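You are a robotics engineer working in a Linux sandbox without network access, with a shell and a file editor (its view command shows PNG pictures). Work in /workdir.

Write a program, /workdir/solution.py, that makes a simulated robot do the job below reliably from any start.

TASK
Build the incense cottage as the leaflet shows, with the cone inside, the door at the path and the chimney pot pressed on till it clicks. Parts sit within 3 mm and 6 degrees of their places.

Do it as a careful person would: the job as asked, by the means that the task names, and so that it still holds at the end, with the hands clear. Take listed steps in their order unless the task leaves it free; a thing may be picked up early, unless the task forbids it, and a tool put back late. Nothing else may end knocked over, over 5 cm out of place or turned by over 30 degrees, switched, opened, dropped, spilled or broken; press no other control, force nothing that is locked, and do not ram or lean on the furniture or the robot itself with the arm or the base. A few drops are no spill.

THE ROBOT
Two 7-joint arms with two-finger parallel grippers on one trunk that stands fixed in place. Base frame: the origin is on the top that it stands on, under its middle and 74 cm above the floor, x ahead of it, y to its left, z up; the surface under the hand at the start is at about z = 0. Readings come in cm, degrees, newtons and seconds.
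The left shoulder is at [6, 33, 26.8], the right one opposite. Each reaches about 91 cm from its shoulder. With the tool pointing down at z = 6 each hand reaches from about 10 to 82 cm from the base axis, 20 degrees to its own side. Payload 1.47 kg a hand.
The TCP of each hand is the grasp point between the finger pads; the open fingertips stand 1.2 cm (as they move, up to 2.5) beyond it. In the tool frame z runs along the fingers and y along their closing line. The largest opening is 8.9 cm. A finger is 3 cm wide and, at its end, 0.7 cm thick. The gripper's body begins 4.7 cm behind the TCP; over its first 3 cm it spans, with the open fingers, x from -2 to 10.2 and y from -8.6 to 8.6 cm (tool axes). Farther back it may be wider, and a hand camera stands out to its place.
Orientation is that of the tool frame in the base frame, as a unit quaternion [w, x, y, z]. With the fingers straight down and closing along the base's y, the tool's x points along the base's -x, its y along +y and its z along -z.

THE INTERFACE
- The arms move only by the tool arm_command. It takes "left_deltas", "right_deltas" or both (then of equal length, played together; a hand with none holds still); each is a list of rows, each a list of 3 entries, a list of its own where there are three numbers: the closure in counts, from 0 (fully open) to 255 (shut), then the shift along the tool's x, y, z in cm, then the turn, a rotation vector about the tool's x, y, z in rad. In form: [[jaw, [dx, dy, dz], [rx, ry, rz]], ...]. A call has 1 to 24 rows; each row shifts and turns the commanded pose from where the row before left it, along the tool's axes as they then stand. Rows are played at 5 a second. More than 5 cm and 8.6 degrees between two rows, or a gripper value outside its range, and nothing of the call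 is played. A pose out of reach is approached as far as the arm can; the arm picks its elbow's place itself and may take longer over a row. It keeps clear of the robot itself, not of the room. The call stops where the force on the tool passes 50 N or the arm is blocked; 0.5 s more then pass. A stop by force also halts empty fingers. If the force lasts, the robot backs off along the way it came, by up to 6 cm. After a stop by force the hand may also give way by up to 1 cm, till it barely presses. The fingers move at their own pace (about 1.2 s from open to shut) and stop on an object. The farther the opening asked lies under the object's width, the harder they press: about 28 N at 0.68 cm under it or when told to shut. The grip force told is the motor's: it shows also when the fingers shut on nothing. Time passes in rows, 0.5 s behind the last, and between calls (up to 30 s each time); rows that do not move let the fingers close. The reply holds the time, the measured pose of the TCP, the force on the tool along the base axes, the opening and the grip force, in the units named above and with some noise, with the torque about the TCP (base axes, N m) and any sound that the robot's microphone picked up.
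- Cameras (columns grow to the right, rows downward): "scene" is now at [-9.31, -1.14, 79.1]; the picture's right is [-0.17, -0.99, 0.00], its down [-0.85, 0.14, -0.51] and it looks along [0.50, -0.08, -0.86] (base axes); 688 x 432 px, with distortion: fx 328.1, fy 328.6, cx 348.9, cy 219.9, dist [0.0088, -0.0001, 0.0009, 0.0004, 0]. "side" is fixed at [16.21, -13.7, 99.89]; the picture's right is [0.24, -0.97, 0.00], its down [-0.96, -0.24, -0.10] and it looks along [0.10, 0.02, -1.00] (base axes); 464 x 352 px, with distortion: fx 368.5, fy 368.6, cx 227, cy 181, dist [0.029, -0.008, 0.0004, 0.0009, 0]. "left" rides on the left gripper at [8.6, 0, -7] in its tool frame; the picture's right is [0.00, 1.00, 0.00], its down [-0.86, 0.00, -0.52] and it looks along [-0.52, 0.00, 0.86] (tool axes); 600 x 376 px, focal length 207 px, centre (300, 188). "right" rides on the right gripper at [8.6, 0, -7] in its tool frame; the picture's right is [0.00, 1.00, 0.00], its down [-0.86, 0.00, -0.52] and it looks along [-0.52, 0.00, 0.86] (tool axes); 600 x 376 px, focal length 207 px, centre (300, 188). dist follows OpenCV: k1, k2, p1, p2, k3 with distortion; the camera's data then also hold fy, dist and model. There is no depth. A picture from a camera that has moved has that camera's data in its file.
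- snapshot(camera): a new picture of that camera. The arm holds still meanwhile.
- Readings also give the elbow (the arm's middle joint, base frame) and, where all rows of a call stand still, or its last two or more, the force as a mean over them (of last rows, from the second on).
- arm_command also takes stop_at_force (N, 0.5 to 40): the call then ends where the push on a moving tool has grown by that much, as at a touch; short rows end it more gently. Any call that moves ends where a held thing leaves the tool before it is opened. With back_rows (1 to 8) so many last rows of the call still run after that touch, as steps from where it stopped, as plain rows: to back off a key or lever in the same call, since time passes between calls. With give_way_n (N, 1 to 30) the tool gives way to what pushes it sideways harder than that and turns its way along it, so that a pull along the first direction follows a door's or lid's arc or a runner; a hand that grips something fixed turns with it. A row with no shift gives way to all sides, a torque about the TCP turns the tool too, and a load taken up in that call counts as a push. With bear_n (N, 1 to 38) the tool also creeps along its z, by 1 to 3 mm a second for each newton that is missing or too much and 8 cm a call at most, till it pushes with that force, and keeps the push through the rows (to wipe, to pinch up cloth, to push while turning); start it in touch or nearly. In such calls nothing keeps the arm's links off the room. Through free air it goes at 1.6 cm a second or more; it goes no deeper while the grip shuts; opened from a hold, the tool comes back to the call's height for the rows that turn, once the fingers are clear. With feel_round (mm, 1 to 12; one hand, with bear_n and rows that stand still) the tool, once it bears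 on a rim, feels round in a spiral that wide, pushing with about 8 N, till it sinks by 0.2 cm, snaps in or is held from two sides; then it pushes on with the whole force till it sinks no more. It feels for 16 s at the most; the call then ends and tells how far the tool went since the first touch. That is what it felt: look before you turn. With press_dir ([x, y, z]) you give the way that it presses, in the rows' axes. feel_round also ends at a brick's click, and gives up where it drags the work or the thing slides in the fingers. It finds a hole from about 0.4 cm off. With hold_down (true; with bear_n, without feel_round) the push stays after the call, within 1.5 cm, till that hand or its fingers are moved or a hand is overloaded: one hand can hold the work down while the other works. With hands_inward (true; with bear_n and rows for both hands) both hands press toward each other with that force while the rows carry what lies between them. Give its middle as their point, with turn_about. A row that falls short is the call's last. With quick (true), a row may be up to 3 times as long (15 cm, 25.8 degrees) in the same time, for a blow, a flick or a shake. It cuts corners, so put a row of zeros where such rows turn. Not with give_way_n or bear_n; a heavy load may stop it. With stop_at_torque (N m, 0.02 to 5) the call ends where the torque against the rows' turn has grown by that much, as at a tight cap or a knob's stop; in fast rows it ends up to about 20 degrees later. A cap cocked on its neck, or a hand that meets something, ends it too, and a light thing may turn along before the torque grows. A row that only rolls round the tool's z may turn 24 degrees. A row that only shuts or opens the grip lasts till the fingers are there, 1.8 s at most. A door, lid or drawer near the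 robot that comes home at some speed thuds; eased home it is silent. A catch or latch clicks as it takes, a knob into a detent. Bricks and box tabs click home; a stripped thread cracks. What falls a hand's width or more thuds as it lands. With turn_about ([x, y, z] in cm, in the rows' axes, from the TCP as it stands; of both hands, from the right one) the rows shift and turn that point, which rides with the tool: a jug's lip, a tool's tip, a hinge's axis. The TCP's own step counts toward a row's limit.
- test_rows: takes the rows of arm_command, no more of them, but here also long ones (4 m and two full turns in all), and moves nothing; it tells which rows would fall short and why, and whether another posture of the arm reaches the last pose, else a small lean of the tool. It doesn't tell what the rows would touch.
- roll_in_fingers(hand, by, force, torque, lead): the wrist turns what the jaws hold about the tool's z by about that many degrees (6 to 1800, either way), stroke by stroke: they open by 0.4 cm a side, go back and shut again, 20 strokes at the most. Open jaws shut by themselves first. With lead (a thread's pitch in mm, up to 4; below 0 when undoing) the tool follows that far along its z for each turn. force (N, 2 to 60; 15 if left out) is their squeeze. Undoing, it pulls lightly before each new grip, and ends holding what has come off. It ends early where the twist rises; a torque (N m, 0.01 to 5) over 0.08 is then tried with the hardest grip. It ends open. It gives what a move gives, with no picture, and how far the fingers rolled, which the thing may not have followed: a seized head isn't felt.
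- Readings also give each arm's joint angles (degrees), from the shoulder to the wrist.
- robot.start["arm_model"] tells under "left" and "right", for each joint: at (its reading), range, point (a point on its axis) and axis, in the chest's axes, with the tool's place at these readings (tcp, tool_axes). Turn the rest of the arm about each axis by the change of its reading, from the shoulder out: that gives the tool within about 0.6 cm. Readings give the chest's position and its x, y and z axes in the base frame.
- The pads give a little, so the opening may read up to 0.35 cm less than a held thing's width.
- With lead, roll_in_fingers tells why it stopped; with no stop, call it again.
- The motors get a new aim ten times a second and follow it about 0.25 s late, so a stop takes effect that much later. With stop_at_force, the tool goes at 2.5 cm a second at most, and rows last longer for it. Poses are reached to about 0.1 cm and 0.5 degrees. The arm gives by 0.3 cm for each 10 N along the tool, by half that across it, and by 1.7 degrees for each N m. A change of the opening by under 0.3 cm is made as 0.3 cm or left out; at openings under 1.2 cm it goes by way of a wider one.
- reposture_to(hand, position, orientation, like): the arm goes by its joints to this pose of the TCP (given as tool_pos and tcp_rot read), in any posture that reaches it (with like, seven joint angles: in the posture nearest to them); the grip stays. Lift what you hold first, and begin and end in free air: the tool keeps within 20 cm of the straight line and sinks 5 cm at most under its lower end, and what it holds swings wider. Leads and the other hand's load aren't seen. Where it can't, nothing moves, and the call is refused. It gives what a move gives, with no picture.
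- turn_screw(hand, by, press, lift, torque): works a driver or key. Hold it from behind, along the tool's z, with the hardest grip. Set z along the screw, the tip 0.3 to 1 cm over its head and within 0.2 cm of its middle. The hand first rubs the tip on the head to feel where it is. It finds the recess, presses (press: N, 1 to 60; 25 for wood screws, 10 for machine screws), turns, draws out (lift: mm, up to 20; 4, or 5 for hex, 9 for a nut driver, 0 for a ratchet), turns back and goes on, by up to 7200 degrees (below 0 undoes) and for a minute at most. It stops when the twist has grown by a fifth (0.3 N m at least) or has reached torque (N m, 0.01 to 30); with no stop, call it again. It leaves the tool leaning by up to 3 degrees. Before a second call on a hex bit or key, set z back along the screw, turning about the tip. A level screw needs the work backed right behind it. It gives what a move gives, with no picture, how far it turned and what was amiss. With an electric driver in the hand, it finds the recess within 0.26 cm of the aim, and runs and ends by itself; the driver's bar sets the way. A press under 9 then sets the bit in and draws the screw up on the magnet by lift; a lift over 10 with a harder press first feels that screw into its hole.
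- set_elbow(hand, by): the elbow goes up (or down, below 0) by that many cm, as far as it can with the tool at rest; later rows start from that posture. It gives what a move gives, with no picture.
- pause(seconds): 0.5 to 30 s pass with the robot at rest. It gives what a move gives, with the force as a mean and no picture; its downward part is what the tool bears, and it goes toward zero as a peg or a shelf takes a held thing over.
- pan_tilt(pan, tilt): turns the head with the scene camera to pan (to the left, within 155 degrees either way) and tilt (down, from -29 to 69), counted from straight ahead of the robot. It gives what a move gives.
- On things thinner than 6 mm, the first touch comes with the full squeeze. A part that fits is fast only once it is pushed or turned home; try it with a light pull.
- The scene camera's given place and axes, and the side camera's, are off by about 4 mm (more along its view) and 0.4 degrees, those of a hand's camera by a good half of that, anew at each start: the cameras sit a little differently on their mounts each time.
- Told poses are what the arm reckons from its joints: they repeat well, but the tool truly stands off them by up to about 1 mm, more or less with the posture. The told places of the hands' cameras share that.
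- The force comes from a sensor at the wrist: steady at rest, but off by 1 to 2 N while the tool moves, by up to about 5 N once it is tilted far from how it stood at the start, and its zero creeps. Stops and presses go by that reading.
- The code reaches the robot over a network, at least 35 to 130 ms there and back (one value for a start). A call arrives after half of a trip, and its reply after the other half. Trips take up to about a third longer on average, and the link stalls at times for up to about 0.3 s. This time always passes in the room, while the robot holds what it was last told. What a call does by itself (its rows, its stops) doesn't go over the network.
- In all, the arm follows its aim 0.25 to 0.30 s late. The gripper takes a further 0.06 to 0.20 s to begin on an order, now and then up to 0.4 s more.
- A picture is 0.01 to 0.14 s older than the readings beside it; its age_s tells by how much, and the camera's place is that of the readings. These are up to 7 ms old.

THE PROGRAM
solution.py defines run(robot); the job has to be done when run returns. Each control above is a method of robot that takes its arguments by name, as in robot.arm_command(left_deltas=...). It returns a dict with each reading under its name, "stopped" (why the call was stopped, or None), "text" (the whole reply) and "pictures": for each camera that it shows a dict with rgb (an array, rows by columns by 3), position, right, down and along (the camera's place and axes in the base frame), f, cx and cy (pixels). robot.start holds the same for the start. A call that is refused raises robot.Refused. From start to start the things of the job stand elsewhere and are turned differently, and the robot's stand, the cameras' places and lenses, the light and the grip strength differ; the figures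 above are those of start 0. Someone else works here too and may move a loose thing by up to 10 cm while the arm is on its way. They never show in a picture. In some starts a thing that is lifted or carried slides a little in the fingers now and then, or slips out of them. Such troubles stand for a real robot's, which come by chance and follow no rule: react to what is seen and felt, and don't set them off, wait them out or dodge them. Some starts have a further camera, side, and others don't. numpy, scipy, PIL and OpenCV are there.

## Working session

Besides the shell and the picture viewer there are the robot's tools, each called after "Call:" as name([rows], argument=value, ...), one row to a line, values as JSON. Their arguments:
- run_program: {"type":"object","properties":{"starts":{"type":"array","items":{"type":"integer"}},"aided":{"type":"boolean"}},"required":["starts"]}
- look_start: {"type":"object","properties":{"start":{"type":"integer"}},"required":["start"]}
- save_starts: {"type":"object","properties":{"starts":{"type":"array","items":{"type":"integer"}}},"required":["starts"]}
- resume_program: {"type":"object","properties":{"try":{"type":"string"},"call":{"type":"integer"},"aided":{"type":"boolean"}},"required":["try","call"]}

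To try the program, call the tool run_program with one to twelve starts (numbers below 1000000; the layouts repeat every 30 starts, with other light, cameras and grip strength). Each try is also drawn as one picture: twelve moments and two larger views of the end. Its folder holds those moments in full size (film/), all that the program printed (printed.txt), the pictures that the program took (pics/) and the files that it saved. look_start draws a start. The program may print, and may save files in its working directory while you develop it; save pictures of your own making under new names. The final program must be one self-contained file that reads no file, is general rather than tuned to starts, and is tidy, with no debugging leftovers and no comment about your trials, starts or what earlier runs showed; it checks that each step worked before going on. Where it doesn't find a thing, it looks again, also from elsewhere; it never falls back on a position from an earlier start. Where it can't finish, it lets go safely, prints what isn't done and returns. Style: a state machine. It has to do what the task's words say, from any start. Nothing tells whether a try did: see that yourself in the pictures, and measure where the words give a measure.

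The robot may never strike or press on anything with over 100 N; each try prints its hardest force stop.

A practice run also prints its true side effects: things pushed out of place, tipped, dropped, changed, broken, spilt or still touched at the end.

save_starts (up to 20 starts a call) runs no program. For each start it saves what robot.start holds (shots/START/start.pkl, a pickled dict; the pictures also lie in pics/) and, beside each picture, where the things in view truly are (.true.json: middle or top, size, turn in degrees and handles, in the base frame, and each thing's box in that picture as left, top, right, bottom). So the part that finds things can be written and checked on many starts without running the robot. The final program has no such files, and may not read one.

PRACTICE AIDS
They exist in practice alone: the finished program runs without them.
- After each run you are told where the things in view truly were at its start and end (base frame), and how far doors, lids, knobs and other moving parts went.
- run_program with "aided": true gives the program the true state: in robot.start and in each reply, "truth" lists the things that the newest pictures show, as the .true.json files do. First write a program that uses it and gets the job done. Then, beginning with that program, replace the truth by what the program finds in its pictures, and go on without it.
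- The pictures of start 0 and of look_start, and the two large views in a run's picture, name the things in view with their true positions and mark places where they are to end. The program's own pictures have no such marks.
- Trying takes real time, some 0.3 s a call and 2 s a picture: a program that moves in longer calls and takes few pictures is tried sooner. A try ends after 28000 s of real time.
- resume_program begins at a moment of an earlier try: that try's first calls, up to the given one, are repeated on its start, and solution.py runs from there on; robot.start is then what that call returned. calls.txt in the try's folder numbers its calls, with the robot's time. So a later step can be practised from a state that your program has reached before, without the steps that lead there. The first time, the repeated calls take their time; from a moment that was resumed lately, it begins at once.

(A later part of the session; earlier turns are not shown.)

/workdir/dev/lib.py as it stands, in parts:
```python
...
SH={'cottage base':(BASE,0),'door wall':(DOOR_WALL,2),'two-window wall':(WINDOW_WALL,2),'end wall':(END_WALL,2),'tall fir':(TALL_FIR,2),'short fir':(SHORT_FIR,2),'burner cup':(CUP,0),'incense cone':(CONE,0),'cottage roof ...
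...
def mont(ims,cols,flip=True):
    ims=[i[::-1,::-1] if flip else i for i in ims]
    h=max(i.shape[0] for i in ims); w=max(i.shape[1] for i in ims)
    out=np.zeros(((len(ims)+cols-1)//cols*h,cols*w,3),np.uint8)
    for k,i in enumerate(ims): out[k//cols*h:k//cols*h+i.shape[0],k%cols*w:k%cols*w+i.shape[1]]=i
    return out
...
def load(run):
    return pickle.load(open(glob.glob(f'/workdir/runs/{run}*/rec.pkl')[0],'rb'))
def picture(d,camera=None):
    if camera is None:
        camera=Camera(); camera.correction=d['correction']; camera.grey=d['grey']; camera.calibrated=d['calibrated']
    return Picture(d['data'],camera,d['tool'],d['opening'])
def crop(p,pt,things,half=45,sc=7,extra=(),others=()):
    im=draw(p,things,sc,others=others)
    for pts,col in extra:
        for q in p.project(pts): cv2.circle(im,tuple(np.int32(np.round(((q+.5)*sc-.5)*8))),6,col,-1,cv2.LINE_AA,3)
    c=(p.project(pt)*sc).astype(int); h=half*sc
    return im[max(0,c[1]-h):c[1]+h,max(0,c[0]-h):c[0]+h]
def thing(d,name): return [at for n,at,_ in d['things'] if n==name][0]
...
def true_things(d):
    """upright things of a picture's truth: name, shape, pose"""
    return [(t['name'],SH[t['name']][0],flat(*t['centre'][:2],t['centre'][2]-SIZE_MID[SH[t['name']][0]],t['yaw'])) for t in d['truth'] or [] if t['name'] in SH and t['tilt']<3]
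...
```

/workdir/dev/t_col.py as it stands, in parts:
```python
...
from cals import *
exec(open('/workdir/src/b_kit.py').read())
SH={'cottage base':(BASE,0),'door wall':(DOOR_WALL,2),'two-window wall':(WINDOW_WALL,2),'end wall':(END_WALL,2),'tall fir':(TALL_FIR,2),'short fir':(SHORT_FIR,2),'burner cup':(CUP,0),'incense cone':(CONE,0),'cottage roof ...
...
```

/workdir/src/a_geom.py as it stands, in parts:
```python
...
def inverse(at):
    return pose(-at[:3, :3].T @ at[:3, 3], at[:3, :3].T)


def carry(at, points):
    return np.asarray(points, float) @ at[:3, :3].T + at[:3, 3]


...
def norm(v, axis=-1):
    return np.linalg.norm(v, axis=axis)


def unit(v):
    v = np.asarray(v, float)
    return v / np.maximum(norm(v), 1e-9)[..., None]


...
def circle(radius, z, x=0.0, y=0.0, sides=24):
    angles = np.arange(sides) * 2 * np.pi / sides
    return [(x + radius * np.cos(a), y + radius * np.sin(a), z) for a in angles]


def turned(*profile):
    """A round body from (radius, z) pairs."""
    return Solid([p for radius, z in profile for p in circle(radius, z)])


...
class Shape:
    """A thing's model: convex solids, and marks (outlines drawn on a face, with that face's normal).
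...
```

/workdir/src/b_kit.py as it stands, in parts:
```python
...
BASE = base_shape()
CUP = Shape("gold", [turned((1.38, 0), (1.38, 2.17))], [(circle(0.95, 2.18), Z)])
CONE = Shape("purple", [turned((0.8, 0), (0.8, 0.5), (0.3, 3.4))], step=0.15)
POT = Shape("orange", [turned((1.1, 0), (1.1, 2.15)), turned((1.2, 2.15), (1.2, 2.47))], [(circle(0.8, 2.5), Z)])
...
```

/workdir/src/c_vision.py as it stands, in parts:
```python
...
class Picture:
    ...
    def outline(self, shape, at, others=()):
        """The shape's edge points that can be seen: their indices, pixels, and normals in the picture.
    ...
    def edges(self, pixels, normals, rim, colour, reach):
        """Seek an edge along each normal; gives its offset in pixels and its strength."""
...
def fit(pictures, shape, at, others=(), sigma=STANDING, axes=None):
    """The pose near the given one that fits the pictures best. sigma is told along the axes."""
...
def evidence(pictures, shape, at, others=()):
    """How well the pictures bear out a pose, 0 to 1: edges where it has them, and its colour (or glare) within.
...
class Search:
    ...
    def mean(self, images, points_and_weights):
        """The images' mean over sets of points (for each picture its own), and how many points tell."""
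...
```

```bash
cd /workdir && ls runs | tail -8; grep -n "incense" runs/016_start9/log.txt | head -3; sed -n '/choose burner/,$p' runs/016_start9/log.txt | sed -n 1,110p | cut -c1-170
```

```text
013_start5
013_start6
014_start2
015_start6
016_start5
016_start7
016_start8
016_start9
17:    candidate incense cone 0.95 [ 15.5 -25.9   0. ]
38:        incense cone (15.47 -25.94 0.03 yaw -27.0 tilt 0.0)
71:#13 108s/127/30 plan incense cone right
#12 108s/127/30 choose burner cup right
#13 108s/127/30 plan incense cone right
    option left 8.9 burner cup tilts 0 0 rolls 214.0 122.0 False
    option left 9.0 burner cup tilts 15 15 rolls 268.0 69.0 False
    option left 9.2 burner cup tilts 15 15 rolls 309.0 69.0 False
    option left 9.3 burner cup tilts 15 15 rolls 288.0 69.0 False
    option left 9.9 burner cup tilts 15 15 rolls 49.0 249.0 False
    option left 10.0 burner cup tilts 0 0 rolls 194.0 102.0 False
    option left 10.3 burner cup tilts 15 15 rolls 173.0 249.0 False
    option right 10.3 burner cup tilts 30 30 rolls 188.0 186.0 True
#14 108s/138/32 approach incense cone right
    picture 12 ([15.4, -25.7, 1.7], -166.0, 0, 'in tool', [4.5, -0.08, 8.01])
    refit incense cone 0.94 [-0.08  0.13 -0.  ] 1.8
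#15 116s/142/32 take incense cone right
    picture 13 ([15.4, -25.7, 1.7], -166.0, 0, 'in tool', [0.94, 0.03, 2.0])
    refit incense cone 0.89 [-0.01 -0.    0.01] 4.4
    gripped 1.18 [-0.3, -0.3, 0.4] [-0.001  0.084 -0.009]
#16 123s/147/32 carry incense cone right
#17 127s/150/32 align incense cone right
    picture 14 ([35.7, -7.6, 6.9], -171.0, 0, 'in tool', [0.93, -0.06, 1.98])
    refit base 0.91 [ 0.04 -0.02  0.04] 0.0
    refit burner cup 0.91 [0.04 0.06 0.  ] 2.5
    in hand 0.74 [ 0.   -0.06 -0.  ] [ 0. -0. -0.]
    in hand 0.78 [ 0.   -0.06  0.08] [ 0. -0. -0.]
    in hand 0.98 [ 0.14 -0.06 -0.03] [ 0.  -5.7  0. ]
#18 127s/150/32 insert incense cone right
    insert True short 0.62 [-0.05  0.    0.62] []
#19 133s/154/32 settle incense cone right
    picture 15 ([35.9, -7.4, 5.4], -168.0, 5, 'in tool', [0.93, -0.03, 1.96])
    over seat 0.97 [0.   0.   0.53]
#20 134s/156/32 retry incense cone right
#21 135s/157/32 align incense cone right
    picture 16 ([35.8, -7.4, 7.1], -168.0, 5, 'in tool', [0.9, -0.08, 1.95])
    refit base 0.91 [ 0.02 -0.01  0.01] 0.1
    refit burner cup 0.94 [0.05 0.06 0.  ] 0.0
    in hand 0.98 [-0.    0.01 -0.  ] [ 0. -0. -0.]
    in hand 0.95 [ 0.    0.02 -0.02] [ 0. -0. -0.]
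    in hand 0.96 [ 0.22  0.02 -0.09] [ 0.  11.2 -0. ]
#22 135s/158/32 insert incense cone right
    insert True short 0.57 [-0.04 -0.03  0.57] []
#23 141s/162/32 settle incense cone right
    picture 17 ([35.8, -7.6, 5.3], -171.0, 6, 'in tool', [0.97, -0.04, 2.01])
    over seat 0.95 [-0.    0.08  0.6 ]
#24 142s/163/32 retry incense cone right
#25 143s/164/32 align incense cone right
    picture 18 ([35.8, -7.6, 7.1], -171.0, 6, 'in tool', [0.89, -0.04, 1.97])
    refit base 0.98 [-0.04  0.   -0.  ] 0.0
    refit burner cup 0.87 [0.09 0.08 0.  ] 0.5
    in hand 0.96 [-0.   -0.03 -0.  ] [ 0. -0. -0.]
    in hand 0.94 [ 0.   -0.03 -0.03] [ 0. -0. -0.]
    in hand 0.96 [ 0.07 -0.02 -0.06] [ 0.   0.3 -0. ]
#26 143s/165/33 insert incense cone right
    insert True short 0.6 [0.05 0.01 0.6 ] []
#27 149s/169/33 settle incense cone right
    picture 19 ([35.9, -7.3, 5.4], -171.0, 6, 'in tool', [0.92, -0.05, 1.96])
    over seat 0.88 [-0.01 -0.08  0.52]
#28 150s/171/33 retry incense cone right
#29 151s/172/33 align incense cone right
    picture 20 ([35.8, -7.4, 7.1], -171.0, 6, 'in tool', [0.85, -0.04, 2.0])
    refit base 0.99 [ 0.01 -0.   -0.01] 0.0
    refit burner cup 0.91 [0.09 0.09 0.  ] 0.7
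    in hand 0.95 [-0.    0.02 -0.  ] [ 0. -0. -0.]
    in hand 0.98 [ 0.    0.02 -0.04] [ 0. -0. -0.]
    in hand 0.98 [ 0.07  0.02 -0.07] [ 0.  -0.5  0. ]
#30 151s/172/33 insert incense cone right
    insert True short 0.61 [-0.01  0.02  0.61] []
#31 156s/177/33 settle incense cone right
    picture 21 ([36.1, -7.4, 5.4], -170.0, 6, 'in tool', [0.94, -0.02, 1.94])
    over seat 0.97 [-0.    0.13  0.56]
#32 158s/178/33 retry incense cone right
#33 159s/179/33 align incense cone right
    picture 22 ([36.1, -7.4, 7.1], -170.0, 6, 'in tool', [0.95, -0.05, 1.99])
    refit base 0.98 [ 0.01  0.01 -0.01] 0.0
    refit burner cup 0.87 [0.09 0.08 0.  ] 0.2
    in hand 0.97 [-0. -0. -0.] [ 0. -0. -0.]
    in hand 0.95 [ 0.   -0.   -0.03] [ 0. -0. -0.]
    in hand 0.95 [ 0.24  0.   -0.11] [ 0.  12.3 -0. ]
#34 159s/180/33 insert incense cone right
    insert True short 0.58 [0.06 0.   0.58] []
#35 164s/184/33 settle incense cone right
    picture 23 ([35.7, -7.4, 5.3], -170.0, 7, 'in tool', [0.93, -0.09, 2.03])
    over seat 0.94 [-0.   -0.1   0.56]
#36 166s/186/33 retry incense cone right
#37 167s/187/33 align incense cone right
    picture 24 ([35.7, -7.5, 7.0], -170.0, 7, 'in tool', [0.91, -0.02, 2.05])
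    refit base 0.98 [-0.    0.01  0.01] 0.0
    refit burner cup 0.91 [0.08 0.11 0.  ] 0.1
    in hand 0.86 [-0.   -0.01 -0.  ] [ 0.  0. -0.]
    in hand 0.95 [ 0.   -0.01 -0.05] [ 0. -0. -0.]
    in hand 0.95 [ 0.05 -0.01 -0.07] [ 0.  -0.7 -0. ]
#38 167s/188/33 insert incense cone right
    insert True short 0.44 [-0.01 -0.09  0.44] []
#39 173s/193/33 settle incense cone right
    picture 25 ([35.8, -7.6, 5.3], -171.0, 6, 'in tool', [0.9, -0.07, 1.99])
    over seat 1.0 [0.   0.13 0.53]
#40 174s/195/33 retry incense cone right
#41 175s/196/33 align incense cone right
    picture 26 ([35.9, -7.7, 7.1], -171.0, 6, 'in tool', [0.94, -0.02, 2.0])
    refit base 0.97 [ 0.03 -0.02 -0.  ] 0.0
    refit burner cup 0.94 [0.09 0.08 0.  ] 0.4
    in hand 1.0 [0.   0.03 0.  ] [ 0. -0.  0.]
    in hand 1.0 [0.   0.03 0.01] [ 0. -0.  0.]
    in hand 1.0 [0.02 0.03 0.  ] [ 0.  -1.4  0. ]
#42 175s/197/33 insert incense cone right
    insert True short 0.62 [-0.01 -0.03  0.62] []
#43 181s/201/33 settle incense cone right
    picture 27 ([35.9, -7.0, 5.4], -171.0, 5, 'in tool', [0.95, -0.08, 2.01])
    over seat 0.97 [-0.01 -0.22  0.53]
#44 182s/202/33 retry incense cone right
#45 183s/203/33 align incense cone right
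```

```bash
cd /workdir && for r in 016_start5 016_start8 016_start7 015_start6; do echo == $r; awk '/plan incense/{f=1} /plan two-w/{f=0} f' runs/$r/log.txt | grep -E "True$|gripped|insert |in hand|over seat|refit burner|picture" | grep -v "^#" | head -24 | cut -c1-150; done; grep -E "picture (9|10|11|14) " runs/016_start9/log.txt
cat > dev/t12.py <<'E'
exec(open('/workdir/dev/lib.py').read())
R=load('016_start9')
ims=[]
for k in (14,15,16,17,19,21):
    d=R[k]; p=picture(d)
    cup=thing(d,'burner cup')
    ims.append(crop(p,carry(cup,2.5*Z),[(CUP,cup)],40,7))
    print([ (t['name'],t['centre']) for t in d['truth'] if t['name'] in('burner cup','incense cone')],cup[:3,3].round(2), thing(d,'base')[:3,3].round(2),[ (t['centre'],t['yaw']) for t in d['truth'] if t['name'] in('cottage base',)])
cv2.imwrite('view/a.png',mont(ims,3))
E
python3 dev/t12.py
```

```text
== 016_start5
    option right 0.4 burner cup tilts 0 0 rolls 64.0 51.0 True
    picture 12 ([46.4, -25.6, 1.7], 50.0, 0, 'in tool', [-0.03, 0.01, 8.71])
    picture 13 ([46.4, -25.6, 1.7], 50.0, 0, 'in tool', [0.06, 0.05, 1.75])
    gripped 1.28 [0.0, 0.0, 0.0] [-0.033  0.016  0.054]
    picture 14 ([33.4, -9.2, 7.1], 68.0, 0, 'in tool', [0.0, 0.05, 1.71])
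    refit burner cup 0.85 [ 0.03  0.1  -0.  ] 2.4
    in hand 0.85 [0.   0.03 0.  ] [0. 0. 0.]
    in hand 0.85 [0.   0.03 0.01] [-0.  0.  0.]
    in hand 0.94 [ 0.24  0.03 -0.17] [-0.  -0.5 -0. ]
    insert True short -0.06 [ 0.08 -0.   -0.06] []
    picture 15 ([33.5, -9.1, 4.7], 66.0, 0, 'in tool', [0.02, 0.0, 6.62])
    over seat 0.84 [ 0.02 -0.07  0.1 ]
== 016_start8
    option right 2.4 burner cup tilts 15 15 rolls 183.0 149.0 True
    picture 12 ([14.3, -13.3, 1.7], 155.0, 0, 'in tool', [2.47, 0.16, 8.7])
    picture 13 ([14.3, -13.3, 1.7], 155.0, 0, 'in tool', [0.7, 0.05, 2.01])
    gripped 1.19 [-0.6, 0.0, 0.1] [-0.024 -0.036  0.088]
    picture 14 ([28.7, -15.7, 6.9], 84.0, 1, 'in tool', [0.74, 0.0, 2.13])
    refit burner cup 0.84 [ 0.01 -0.02 -0.  ] 0.5
    in hand 0.82 [-0. -0. -0.] [ 0.  0. -0.]
    in hand 0.82 [ 0.   -0.01 -0.14] [ 0. -0. -0.]
    in hand 0.97 [ 0.31 -0.   -0.3 ] [ 0.   1.3 -0. ]
    insert True short 0.52 [-0.1  -0.06  0.52] []
    picture 15 ([29.0, -15.7, 5.4], 84.0, 1, 'in tool', [0.69, -0.02, 2.13])
    over seat 0.96 [ 0.   -0.05  0.53]
    picture 16 ([28.9, -15.7, 7.1], 84.0, 1, 'in tool', [0.69, -0.03, 2.19])
    refit burner cup 0.86 [0.01 0.   0.  ] 0.0
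    in hand 1.0 [-0.    0.02 -0.  ] [ 0.  0. -0.]
    in hand 1.0 [-0.    0.02 -0.01] [ 0.  0. -0.]
    in hand 0.93 [-0.01  0.02 -0.01] [ 0.  1. -0.]
    insert True short 0.54 [-0.08  0.01  0.54] []
    picture 17 ([28.9, -15.6, 5.4], 83.0, 0, 'in tool', [0.71, 0.03, 2.13])
    over seat 1.0 [ 0.   -0.18  0.58]
    picture 18 ([28.9, -15.6, 7.1], 84.0, 1, 'in tool', [0.71, -0.02, 2.19])
    refit burner cup 0.82 [0.02 0.01 0.  ] 0.2
    in hand 0.95 [ 0.   -0.05  0.  ] [ 0.  0. -0.]
    in hand 0.98 [-0.   -0.05  0.  ] [ 0.  0. -0.]
== 016_start7
    option right 2.6 burner cup tilts 15 15 rolls 172.0 263.0 True
    picture 49 ([18.6, -16.3, 1.7], 137.0, 0, 'in tool', [2.32, 0.08, 8.7])
    picture 50 ([18.6, -16.3, 1.7], 137.0, 0, 'in tool', [0.61, 0.03, 1.93])
    gripped 1.25 [0.7, -0.3, -1.0] [-0.012  0.035  0.08 ]
    picture 51 ([37.4, -8.6, 7.0], -136.0, 0, 'in tool', [0.67, 0.07, 1.91])
    refit burner cup 0.88 [ 0.06 -0.06 -0.  ] 0.8
    in hand 0.73 [ 0.   -0.01  0.  ] [0. 0. 0.]
    in hand 0.83 [ 0.   -0.01  0.07] [0. 0. 0.]
    in hand 0.97 [ 0.36 -0.01 -0.12] [ 0.   1.8 -0. ]
    insert True short 0.47 [-0.01 -0.01  0.47] []
    picture 52 ([37.2, -8.5, 5.4], -137.0, 1, 'in tool', [0.63, 0.03, 1.93])
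    over seat 1.0 [ 0.01 -0.02  0.43]
    picture 53 ([37.2, -8.5, 7.2], -137.0, 1, 'in tool', [0.65, 0.03, 1.97])
    refit burner cup 0.8 [ 0.06 -0.05 -0.  ] 0.3
    in hand 0.95 [-0.   -0.03 -0.  ] [ 0. -0.  0.]
    in hand 1.0 [-0.   -0.03 -0.03] [0. 0. 0.]
    in hand 1.0 [-0.09 -0.03  0.01] [0.  0.5 0. ]
    insert True short 0.43 [0.01 0.03 0.43] []
    picture 54 ([37.2, -8.6, 5.4], -136.0, 0, 'in tool', [0.65, 0.03, 1.91])
    over seat 0.93 [ 0.02 -0.06  0.51]
    picture 55 ([37.1, -8.7, 7.3], -136.0, 0, 'in tool', [0.64, -0.05, 1.88])
    refit burner cup 0.91 [ 0.06 -0.05 -0.  ] 0.4
    in hand 0.89 [0.   0.02 0.  ] [0. 0. 0.]
    in hand 1.0 [-0.    0.02  0.06] [ 0.  0. -0.]
== 015_start6
    picture 9 ([20.2, -16.2, 1.1], 56.0, 0, 'in tool', [0.8, -0.09, 2.65])
    picture 10 ([35.6, -7.7, 4.8], -33.0, 0, 'in tool', [0.73, -0.03, 2.66])
    picture 11 ([35.7, -7.6, 2.6], -33.0, 0, 'in tool', [1.7, -0.05, 6.02])
    picture 14 ([35.7, -7.6, 6.9], -171.0, 0, 'in tool', [0.93, -0.06, 1.98])
[('burner cup', [35.7, -7.6, 2.6]), ('incense cone', [35.7, -7.6, 6.9])] [35.67 -7.68  1.49] [ 3.418e+01 -1.084e+01 -1.000e-02] [([34.2, -10.8, 1.2], -92.0)]
[('burner cup', [35.7, -7.6, 2.6]), ('incense cone', [35.9, -7.4, 5.4])] [35.76 -7.65  1.53] [ 3.422e+01 -1.086e+01  3.000e-02] [([34.2, -10.8, 1.2], -92.0)]
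[('burner cup', [35.7, -7.6, 2.6]), ('incense cone', [35.8, -7.4, 7.1])] [35.76 -7.65  1.53] [ 3.422e+01 -1.086e+01  3.000e-02] [([34.2, -10.8, 1.2], -92.0)]
[('burner cup', [35.8, -7.6, 2.6]), ('incense cone', [35.8, -7.6, 5.3])] [35.77 -7.65  1.54] [ 34.24 -10.87   0.05] [([34.2, -10.8, 1.2], -92.0)]
[('burner cup', [35.8, -7.5, 2.6]), ('incense cone', [35.9, -7.3, 5.4])] [35.78 -7.62  1.54] [ 34.2  -10.87   0.04] [([34.2, -10.8, 1.2], -92.0)]
[('burner cup', [35.8, -7.5, 2.6]), ('incense cone', [36.1, -7.4, 5.4])] [35.79 -7.62  1.53] [ 34.21 -10.87   0.04] [([34.2, -10.8, 1.2], -92.0)]awk: fatal: cannot open file `runs/015_start6/log.txt' for reading: No such file or directory
```

View /workdir/view/a.png

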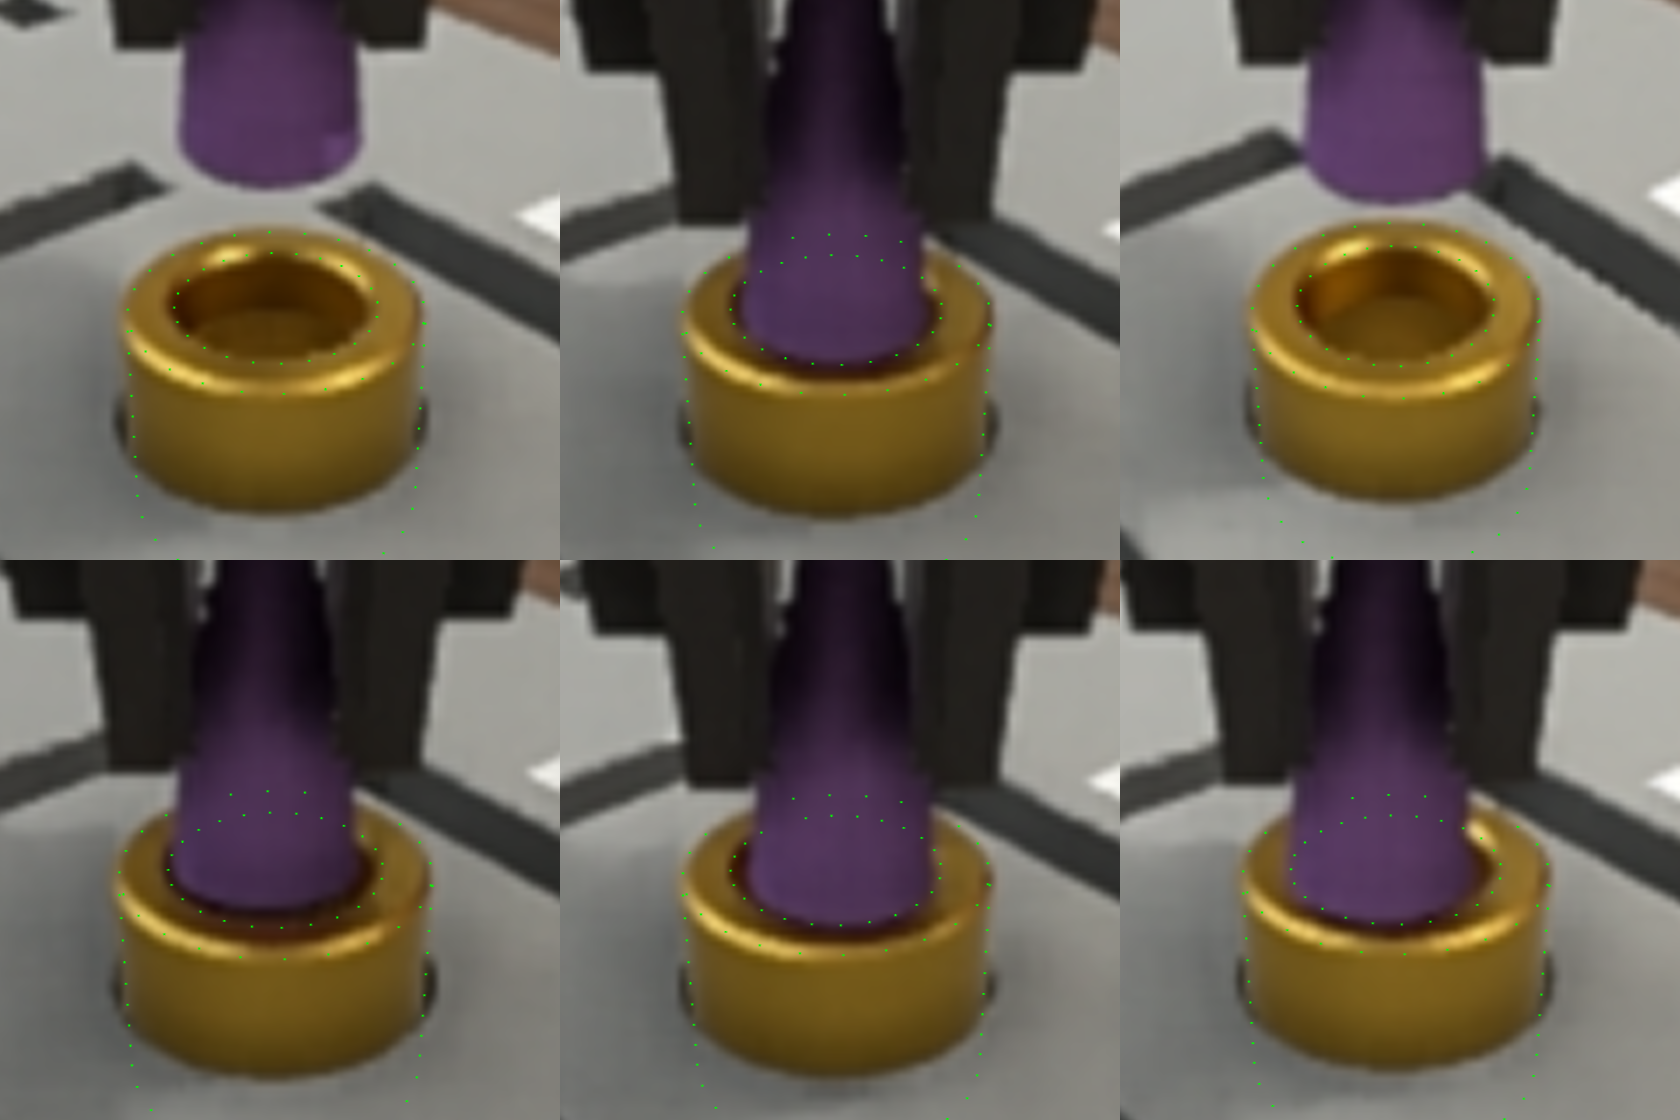

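```bash
cd /workdir && cat > dev/t12.py <<'E'
exec(open('/workdir/dev/lib.py').read())
ims=[]
for run,ks in (('016_start9',(13,14)),('016_start5',(13,14)),('016_start8',(13,14))):
  R=load(run)
  for k in ks:
    d=R[k]; p=picture(d)
    at=thing(d,'incense cone') if d['state']!='align' else d['tool']@inverse(d['in_hand'])
    ims.append(crop(p,carry(at,1.2*Z),[(CONE,at)],30,9))
    print([ (t['name'],t['centre'],t.get('size')) for t in d['truth'] if t['name'] in('incense cone',)],carry(at,1.7*Z).round(2))
cv2.imwrite('view/a.png',mont(ims,3))
E
python3 dev/t12.py
```

```text
[('incense cone', [15.4, -25.7, 1.7], [1.6, 1.6, 3.4])] [ 15.39 -25.81   1.73]
[('incense cone', [35.7, -7.6, 6.9], [1.6, 1.6, 3.4])] [35.74 -7.78  6.93]
[('incense cone', [46.4, -25.6, 1.7], [1.6, 1.6, 3.4])] [ 46.46 -25.58   1.7 ]
[('incense cone', [33.4, -9.2, 7.1], [1.6, 1.6, 3.4])] [33.43 -9.17  7.01]
[('incense cone', [14.3, -13.3, 1.7], [1.6, 1.6, 3.4])] [ 14.21 -13.33   1.74]
[('incense cone', [28.7, -15.7, 6.9], [1.6, 1.6, 3.4])] [ 28.55 -15.67   7.02]
```

View /workdir/view/a.png

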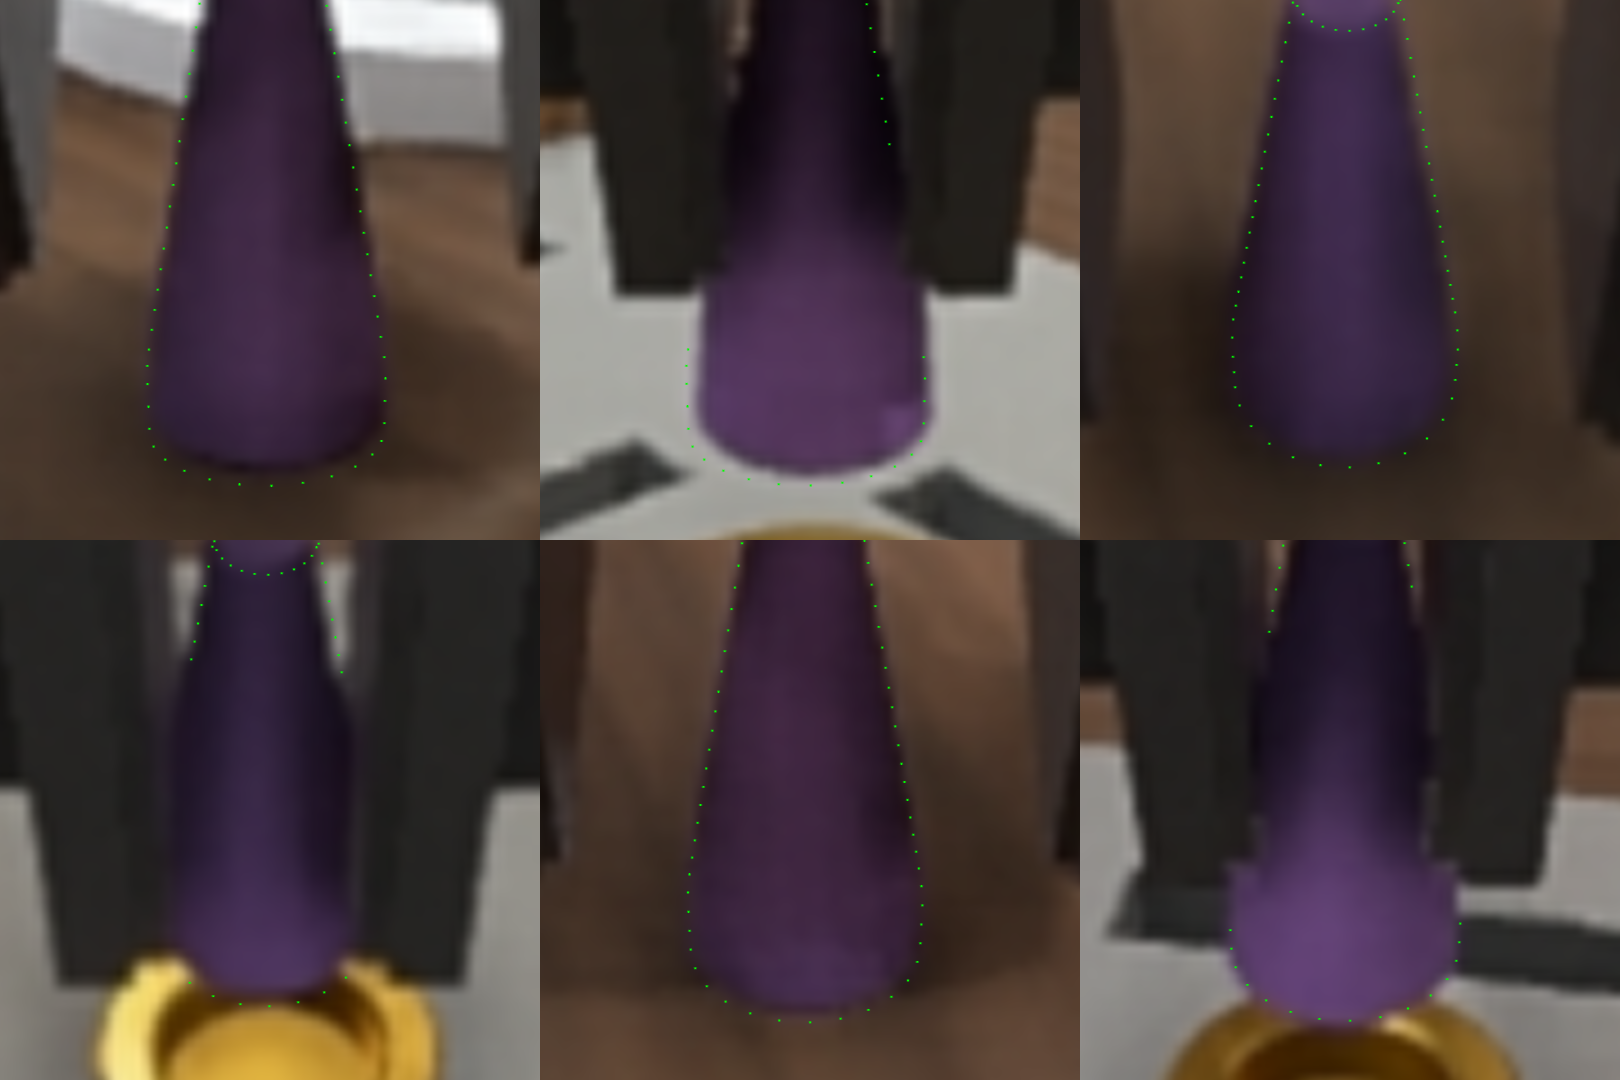

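```bash
cd /workdir && ls runs/*/rec.pkl && cat > dev/t13.py <<'E'
# signed edge residuals (cm, outward) of the models at true poses
exec(open('/workdir/dev/lib.py').read())
import gc
data=[]
for f in sorted(glob.glob('/workdir/runs/*/rec.pkl')):
    R=pickle.load(open(f,'rb'))
    for d in R:
        if not d.get('calibrated') or not d.get('truth') or d['state'] not in('take','approach','align'): continue
        T=true_things(d)
        key={"outer end wall": "end wall", "inner end wall": "end wall", "roof": "cottage roof"}.get(d['part'],d['part'])
        c=sorted([t for t in T if t[0]==key],key=lambda t:norm(t[2][:3,3]-d['tool'][:3,3]))
        if c and key in('incense cone','burner cup','chimney pot','cottage roof','short fir','tall fir'):
            data.append((key,d['state'],f.split('/')[-2],{k:d[k] for k in('data','tool','opening','correction','grey','calibrated')},c[0][2]))
    del R; gc.collect()
pickle.dump(data,open('/workdir/dev/close.pkl','wb')); print(collections.Counter(k for k,*_ in data))
E
python3 dev/t13.py; ls -la dev/close.pkl
```

```text
runs/010_start0/rec.pkl
runs/011_start0/rec.pkl
runs/012_start0/rec.pkl
runs/013_start1/rec.pkl
runs/013_start2/rec.pkl
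runs/013_start3/rec.pkl
runs/013_start4/rec.pkl
runs/013_start5/rec.pkl
runs/013_start6/rec.pkl
runs/016_start5/rec.pkl
runs/016_start7/rec.pkl
runs/016_start8/rec.pkl
runs/016_start9/rec.pkl
Counter({'burner cup': 46, 'incense cone': 44, 'short fir': 24, 'cottage roof': 21, 'chimney pot': 21, 'tall fir': 18})
-rw-r--r-- 1 agent agent 117917762 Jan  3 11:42 dev/close.pkl
```

```bash
cd /workdir && cat > dev/t14.py <<'E'
exec(open('/workdir/dev/lib.py').read())
from scipy.optimize import least_squares
data=pickle.load(open('/workdir/dev/close.pkl','rb'))
def rays(name,shape):
    out=[]
    for key,state,run,d,at in data:
        if key!=name: continue
        p=picture(d); at2=fit([p],shape,at,(),(0.06,0.06,0.04,1e-4,1e-4,1e-3))
        i,px,n,rim=p.outline(shape,at2); o,s=p.edges(px,n,rim,shape.colour,2.5)
        g=rim&(s>12)
        q=(px+o[:,None]*n)[g]
        v=unit(np.column_stack([(q-p.centre)/p.focal,np.ones(len(q))]))@(inverse(at)@p.eye)[:3,:3].T
        e=(inverse(at)@p.eye)[:3,3]
        t=norm(shape.point[i[g]]-e)
        out.append((e,v,t,state,run))
    return out
def sdf(profile,P):
    r=norm(P[...,:2]); z=P[...,2]
    pr=[(0,profile[0][1])]+list(profile)+[(0,profile[-1][1])]
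    ds=[]
    for (a,b),(c,d) in zip(pr,pr[1:]):
        n=unit([d-b,a-c]); ds.append((r-a)*n[0]+(z-b)*n[1])
    return np.max(ds,axis=0)
def solve(name,shape,make,p0):
    RR=rays(name,shape); ts=np.linspace(-1.2,1.2,97)
    def res1(pr,rr,off):
        e,v,t,*_=rr
        return sdf(make(pr),e+off+v[:,None]*(t[:,None]+ts)[...,None]).min(axis=1)
    pr=np.array(p0,float); offs=[np.zeros(3) for _ in RR]
    for it in range(12):
        H=np.eye(len(pr))*1; g=np.zeros(len(pr)); keep=[]; al=[]
        for rr,off in zip(RR,offs):
            r=res1(pr,rr,off); w=1/(0.03**2)/(1+(r/0.04)**2)**2/8; al.append(r)
            A=np.column_stack([(res1(pr+s,rr,off)-r)/1e-3 for s in 1e-3*np.eye(len(pr))]); B=np.column_stack([(res1(pr,rr,off+s)-r)/1e-3 for s in 1e-3*np.eye(3)])
            Pi=np.diag(1/np.array([0.06,0.06,0.05])**2); C=np.linalg.inv(B.T*w@B+Pi); AB=A.T*w@B; gb=B.T@(w*r)+Pi@off
            H+=A.T*w@A-AB@C@AB.T; g+=A.T@(w*r)-AB@C@gb; keep.append((C,AB,gb))
        st=-np.linalg.solve(H,g)*0.7; pr+=st
        offs=[off-0.7*C@(gb+AB.T@st) for off,(C,AB,gb) in zip(offs,keep)]
        if it in(0,11): print(name,it,pr.round(3),'mad',np.median(np.abs(np.concatenate(al))).round(4),np.sqrt(np.diag(np.linalg.inv(H))).round(3),np.mean(offs,0).round(3),np.std(offs,0).round(3))
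solve('incense cone',CONE,lambda p:[(p[0]-p[1],0),(p[0],p[1]),(p[0]-1e-3,p[2]),(p[3],p[4])],[0.8,0.08,0.4,0.3,3.4])
solve('incense cone',CONE,lambda p:[(p[0],0),(p[0]-1e-3,p[1]),(p[2],p[3])],[0.8,0.4,0.3,3.4])
solve('burner cup',CUP,lambda p:[(p[0]-p[1],0),(p[0],p[1]),(p[0]-1e-3,p[2]-p[3]),(p[0]-p[3],p[2])],[1.38,0.08,2.2,0.05])
E
python3 dev/t14.py
```

```text
incense cone 0 [0.793 0.085 0.479 0.299 3.398] mad 0.0312 [0.007 0.016 0.067 0.006 0.012] [-0.    -0.001 -0.   ] [0.01  0.01  0.007]
incense cone 11 [0.78  0.122 0.667 0.297 3.395] mad 0.0117 [0.006 0.013 0.049 0.005 0.01 ] [-0.    -0.005 -0.001] [0.03  0.033 0.023]
incense cone 0 [0.79  0.492 0.298 3.395] mad 0.0325 [0.007 0.065 0.006 0.011] [-0.    -0.003 -0.003] [0.01  0.009 0.006]
incense cone 11 [0.767 0.735 0.296 3.386] mad 0.0138 [0.005 0.048 0.005 0.009] [-0.001 -0.009 -0.008] [0.029 0.029 0.019]
burner cup 0 [1.377 0.09  2.203 0.045] mad 0.0402 [0.005 0.017 0.021 0.024] [ 0.001  0.001 -0.001] [0.009 0.007 0.004]
burner cup 11 [ 1.37   0.115  2.191 -0.004] mad 0.0199 [0.004 0.014 0.011 0.016] [0.    0.004 0.   ] [0.026 0.017 0.011]
```

```bash
cd /workdir && python3 - <<'E'
import re
s=open('src/b_kit.py').read()
s=s.replace('CONE = Shape("purple", [turned((0.8, 0), (0.8, 0.5), (0.3, 3.4))], step=0.15)','CONE = Shape("purple", [turned((0.66, 0), (0.78, 0.12), (0.78, 0.67), (0.3, 3.4))], step=0.15)')
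s=s.replace('turned((1.38, 0), (1.38, 2.17))], [(circle(0.95, 2.18), Z)]','turned((1.26, 0), (1.38, 0.12), (1.38, 2.18))], [(circle(0.95, 2.19), Z)]')
open('src/b_kit.py','w').write(s)
E
cat > dev/t15.py <<'E'
exec(open('/workdir/dev/lib.py').read())
data=pickle.load(open('/workdir/dev/close.pkl','rb'))
name=sys.argv[1]; sel=eval(sys.argv[2]); half=int(sys.argv[3]); sc=int(sys.argv[4])
D=[x for x in data if x[0]==name]; ims=[]
for k in sel:
    key,state,run,d,at=D[k]; p=picture(d); sh=SH[name][0]
    at=fit([p],sh,at,(),(0.06,0.06,0.03,1e-4,1e-4,0.01))
    print(state,run,evidence([p],sh,at))
    ims.append(crop(p,carry(at,sh.middle),[(sh,at)],half,sc))
cv2.imwrite('view/a.png',mont(ims,int(sys.argv[5])))
E
python3 dev/t15.py "cottage roof" "[0,1,5,9]" 130 3 2
```

```text
approach 012_start0 0.6907630522088354
take 012_start0 0.47474747474747475
align 013_start1 0.903954802259887
approach 013_start3 0.927710843373494
```

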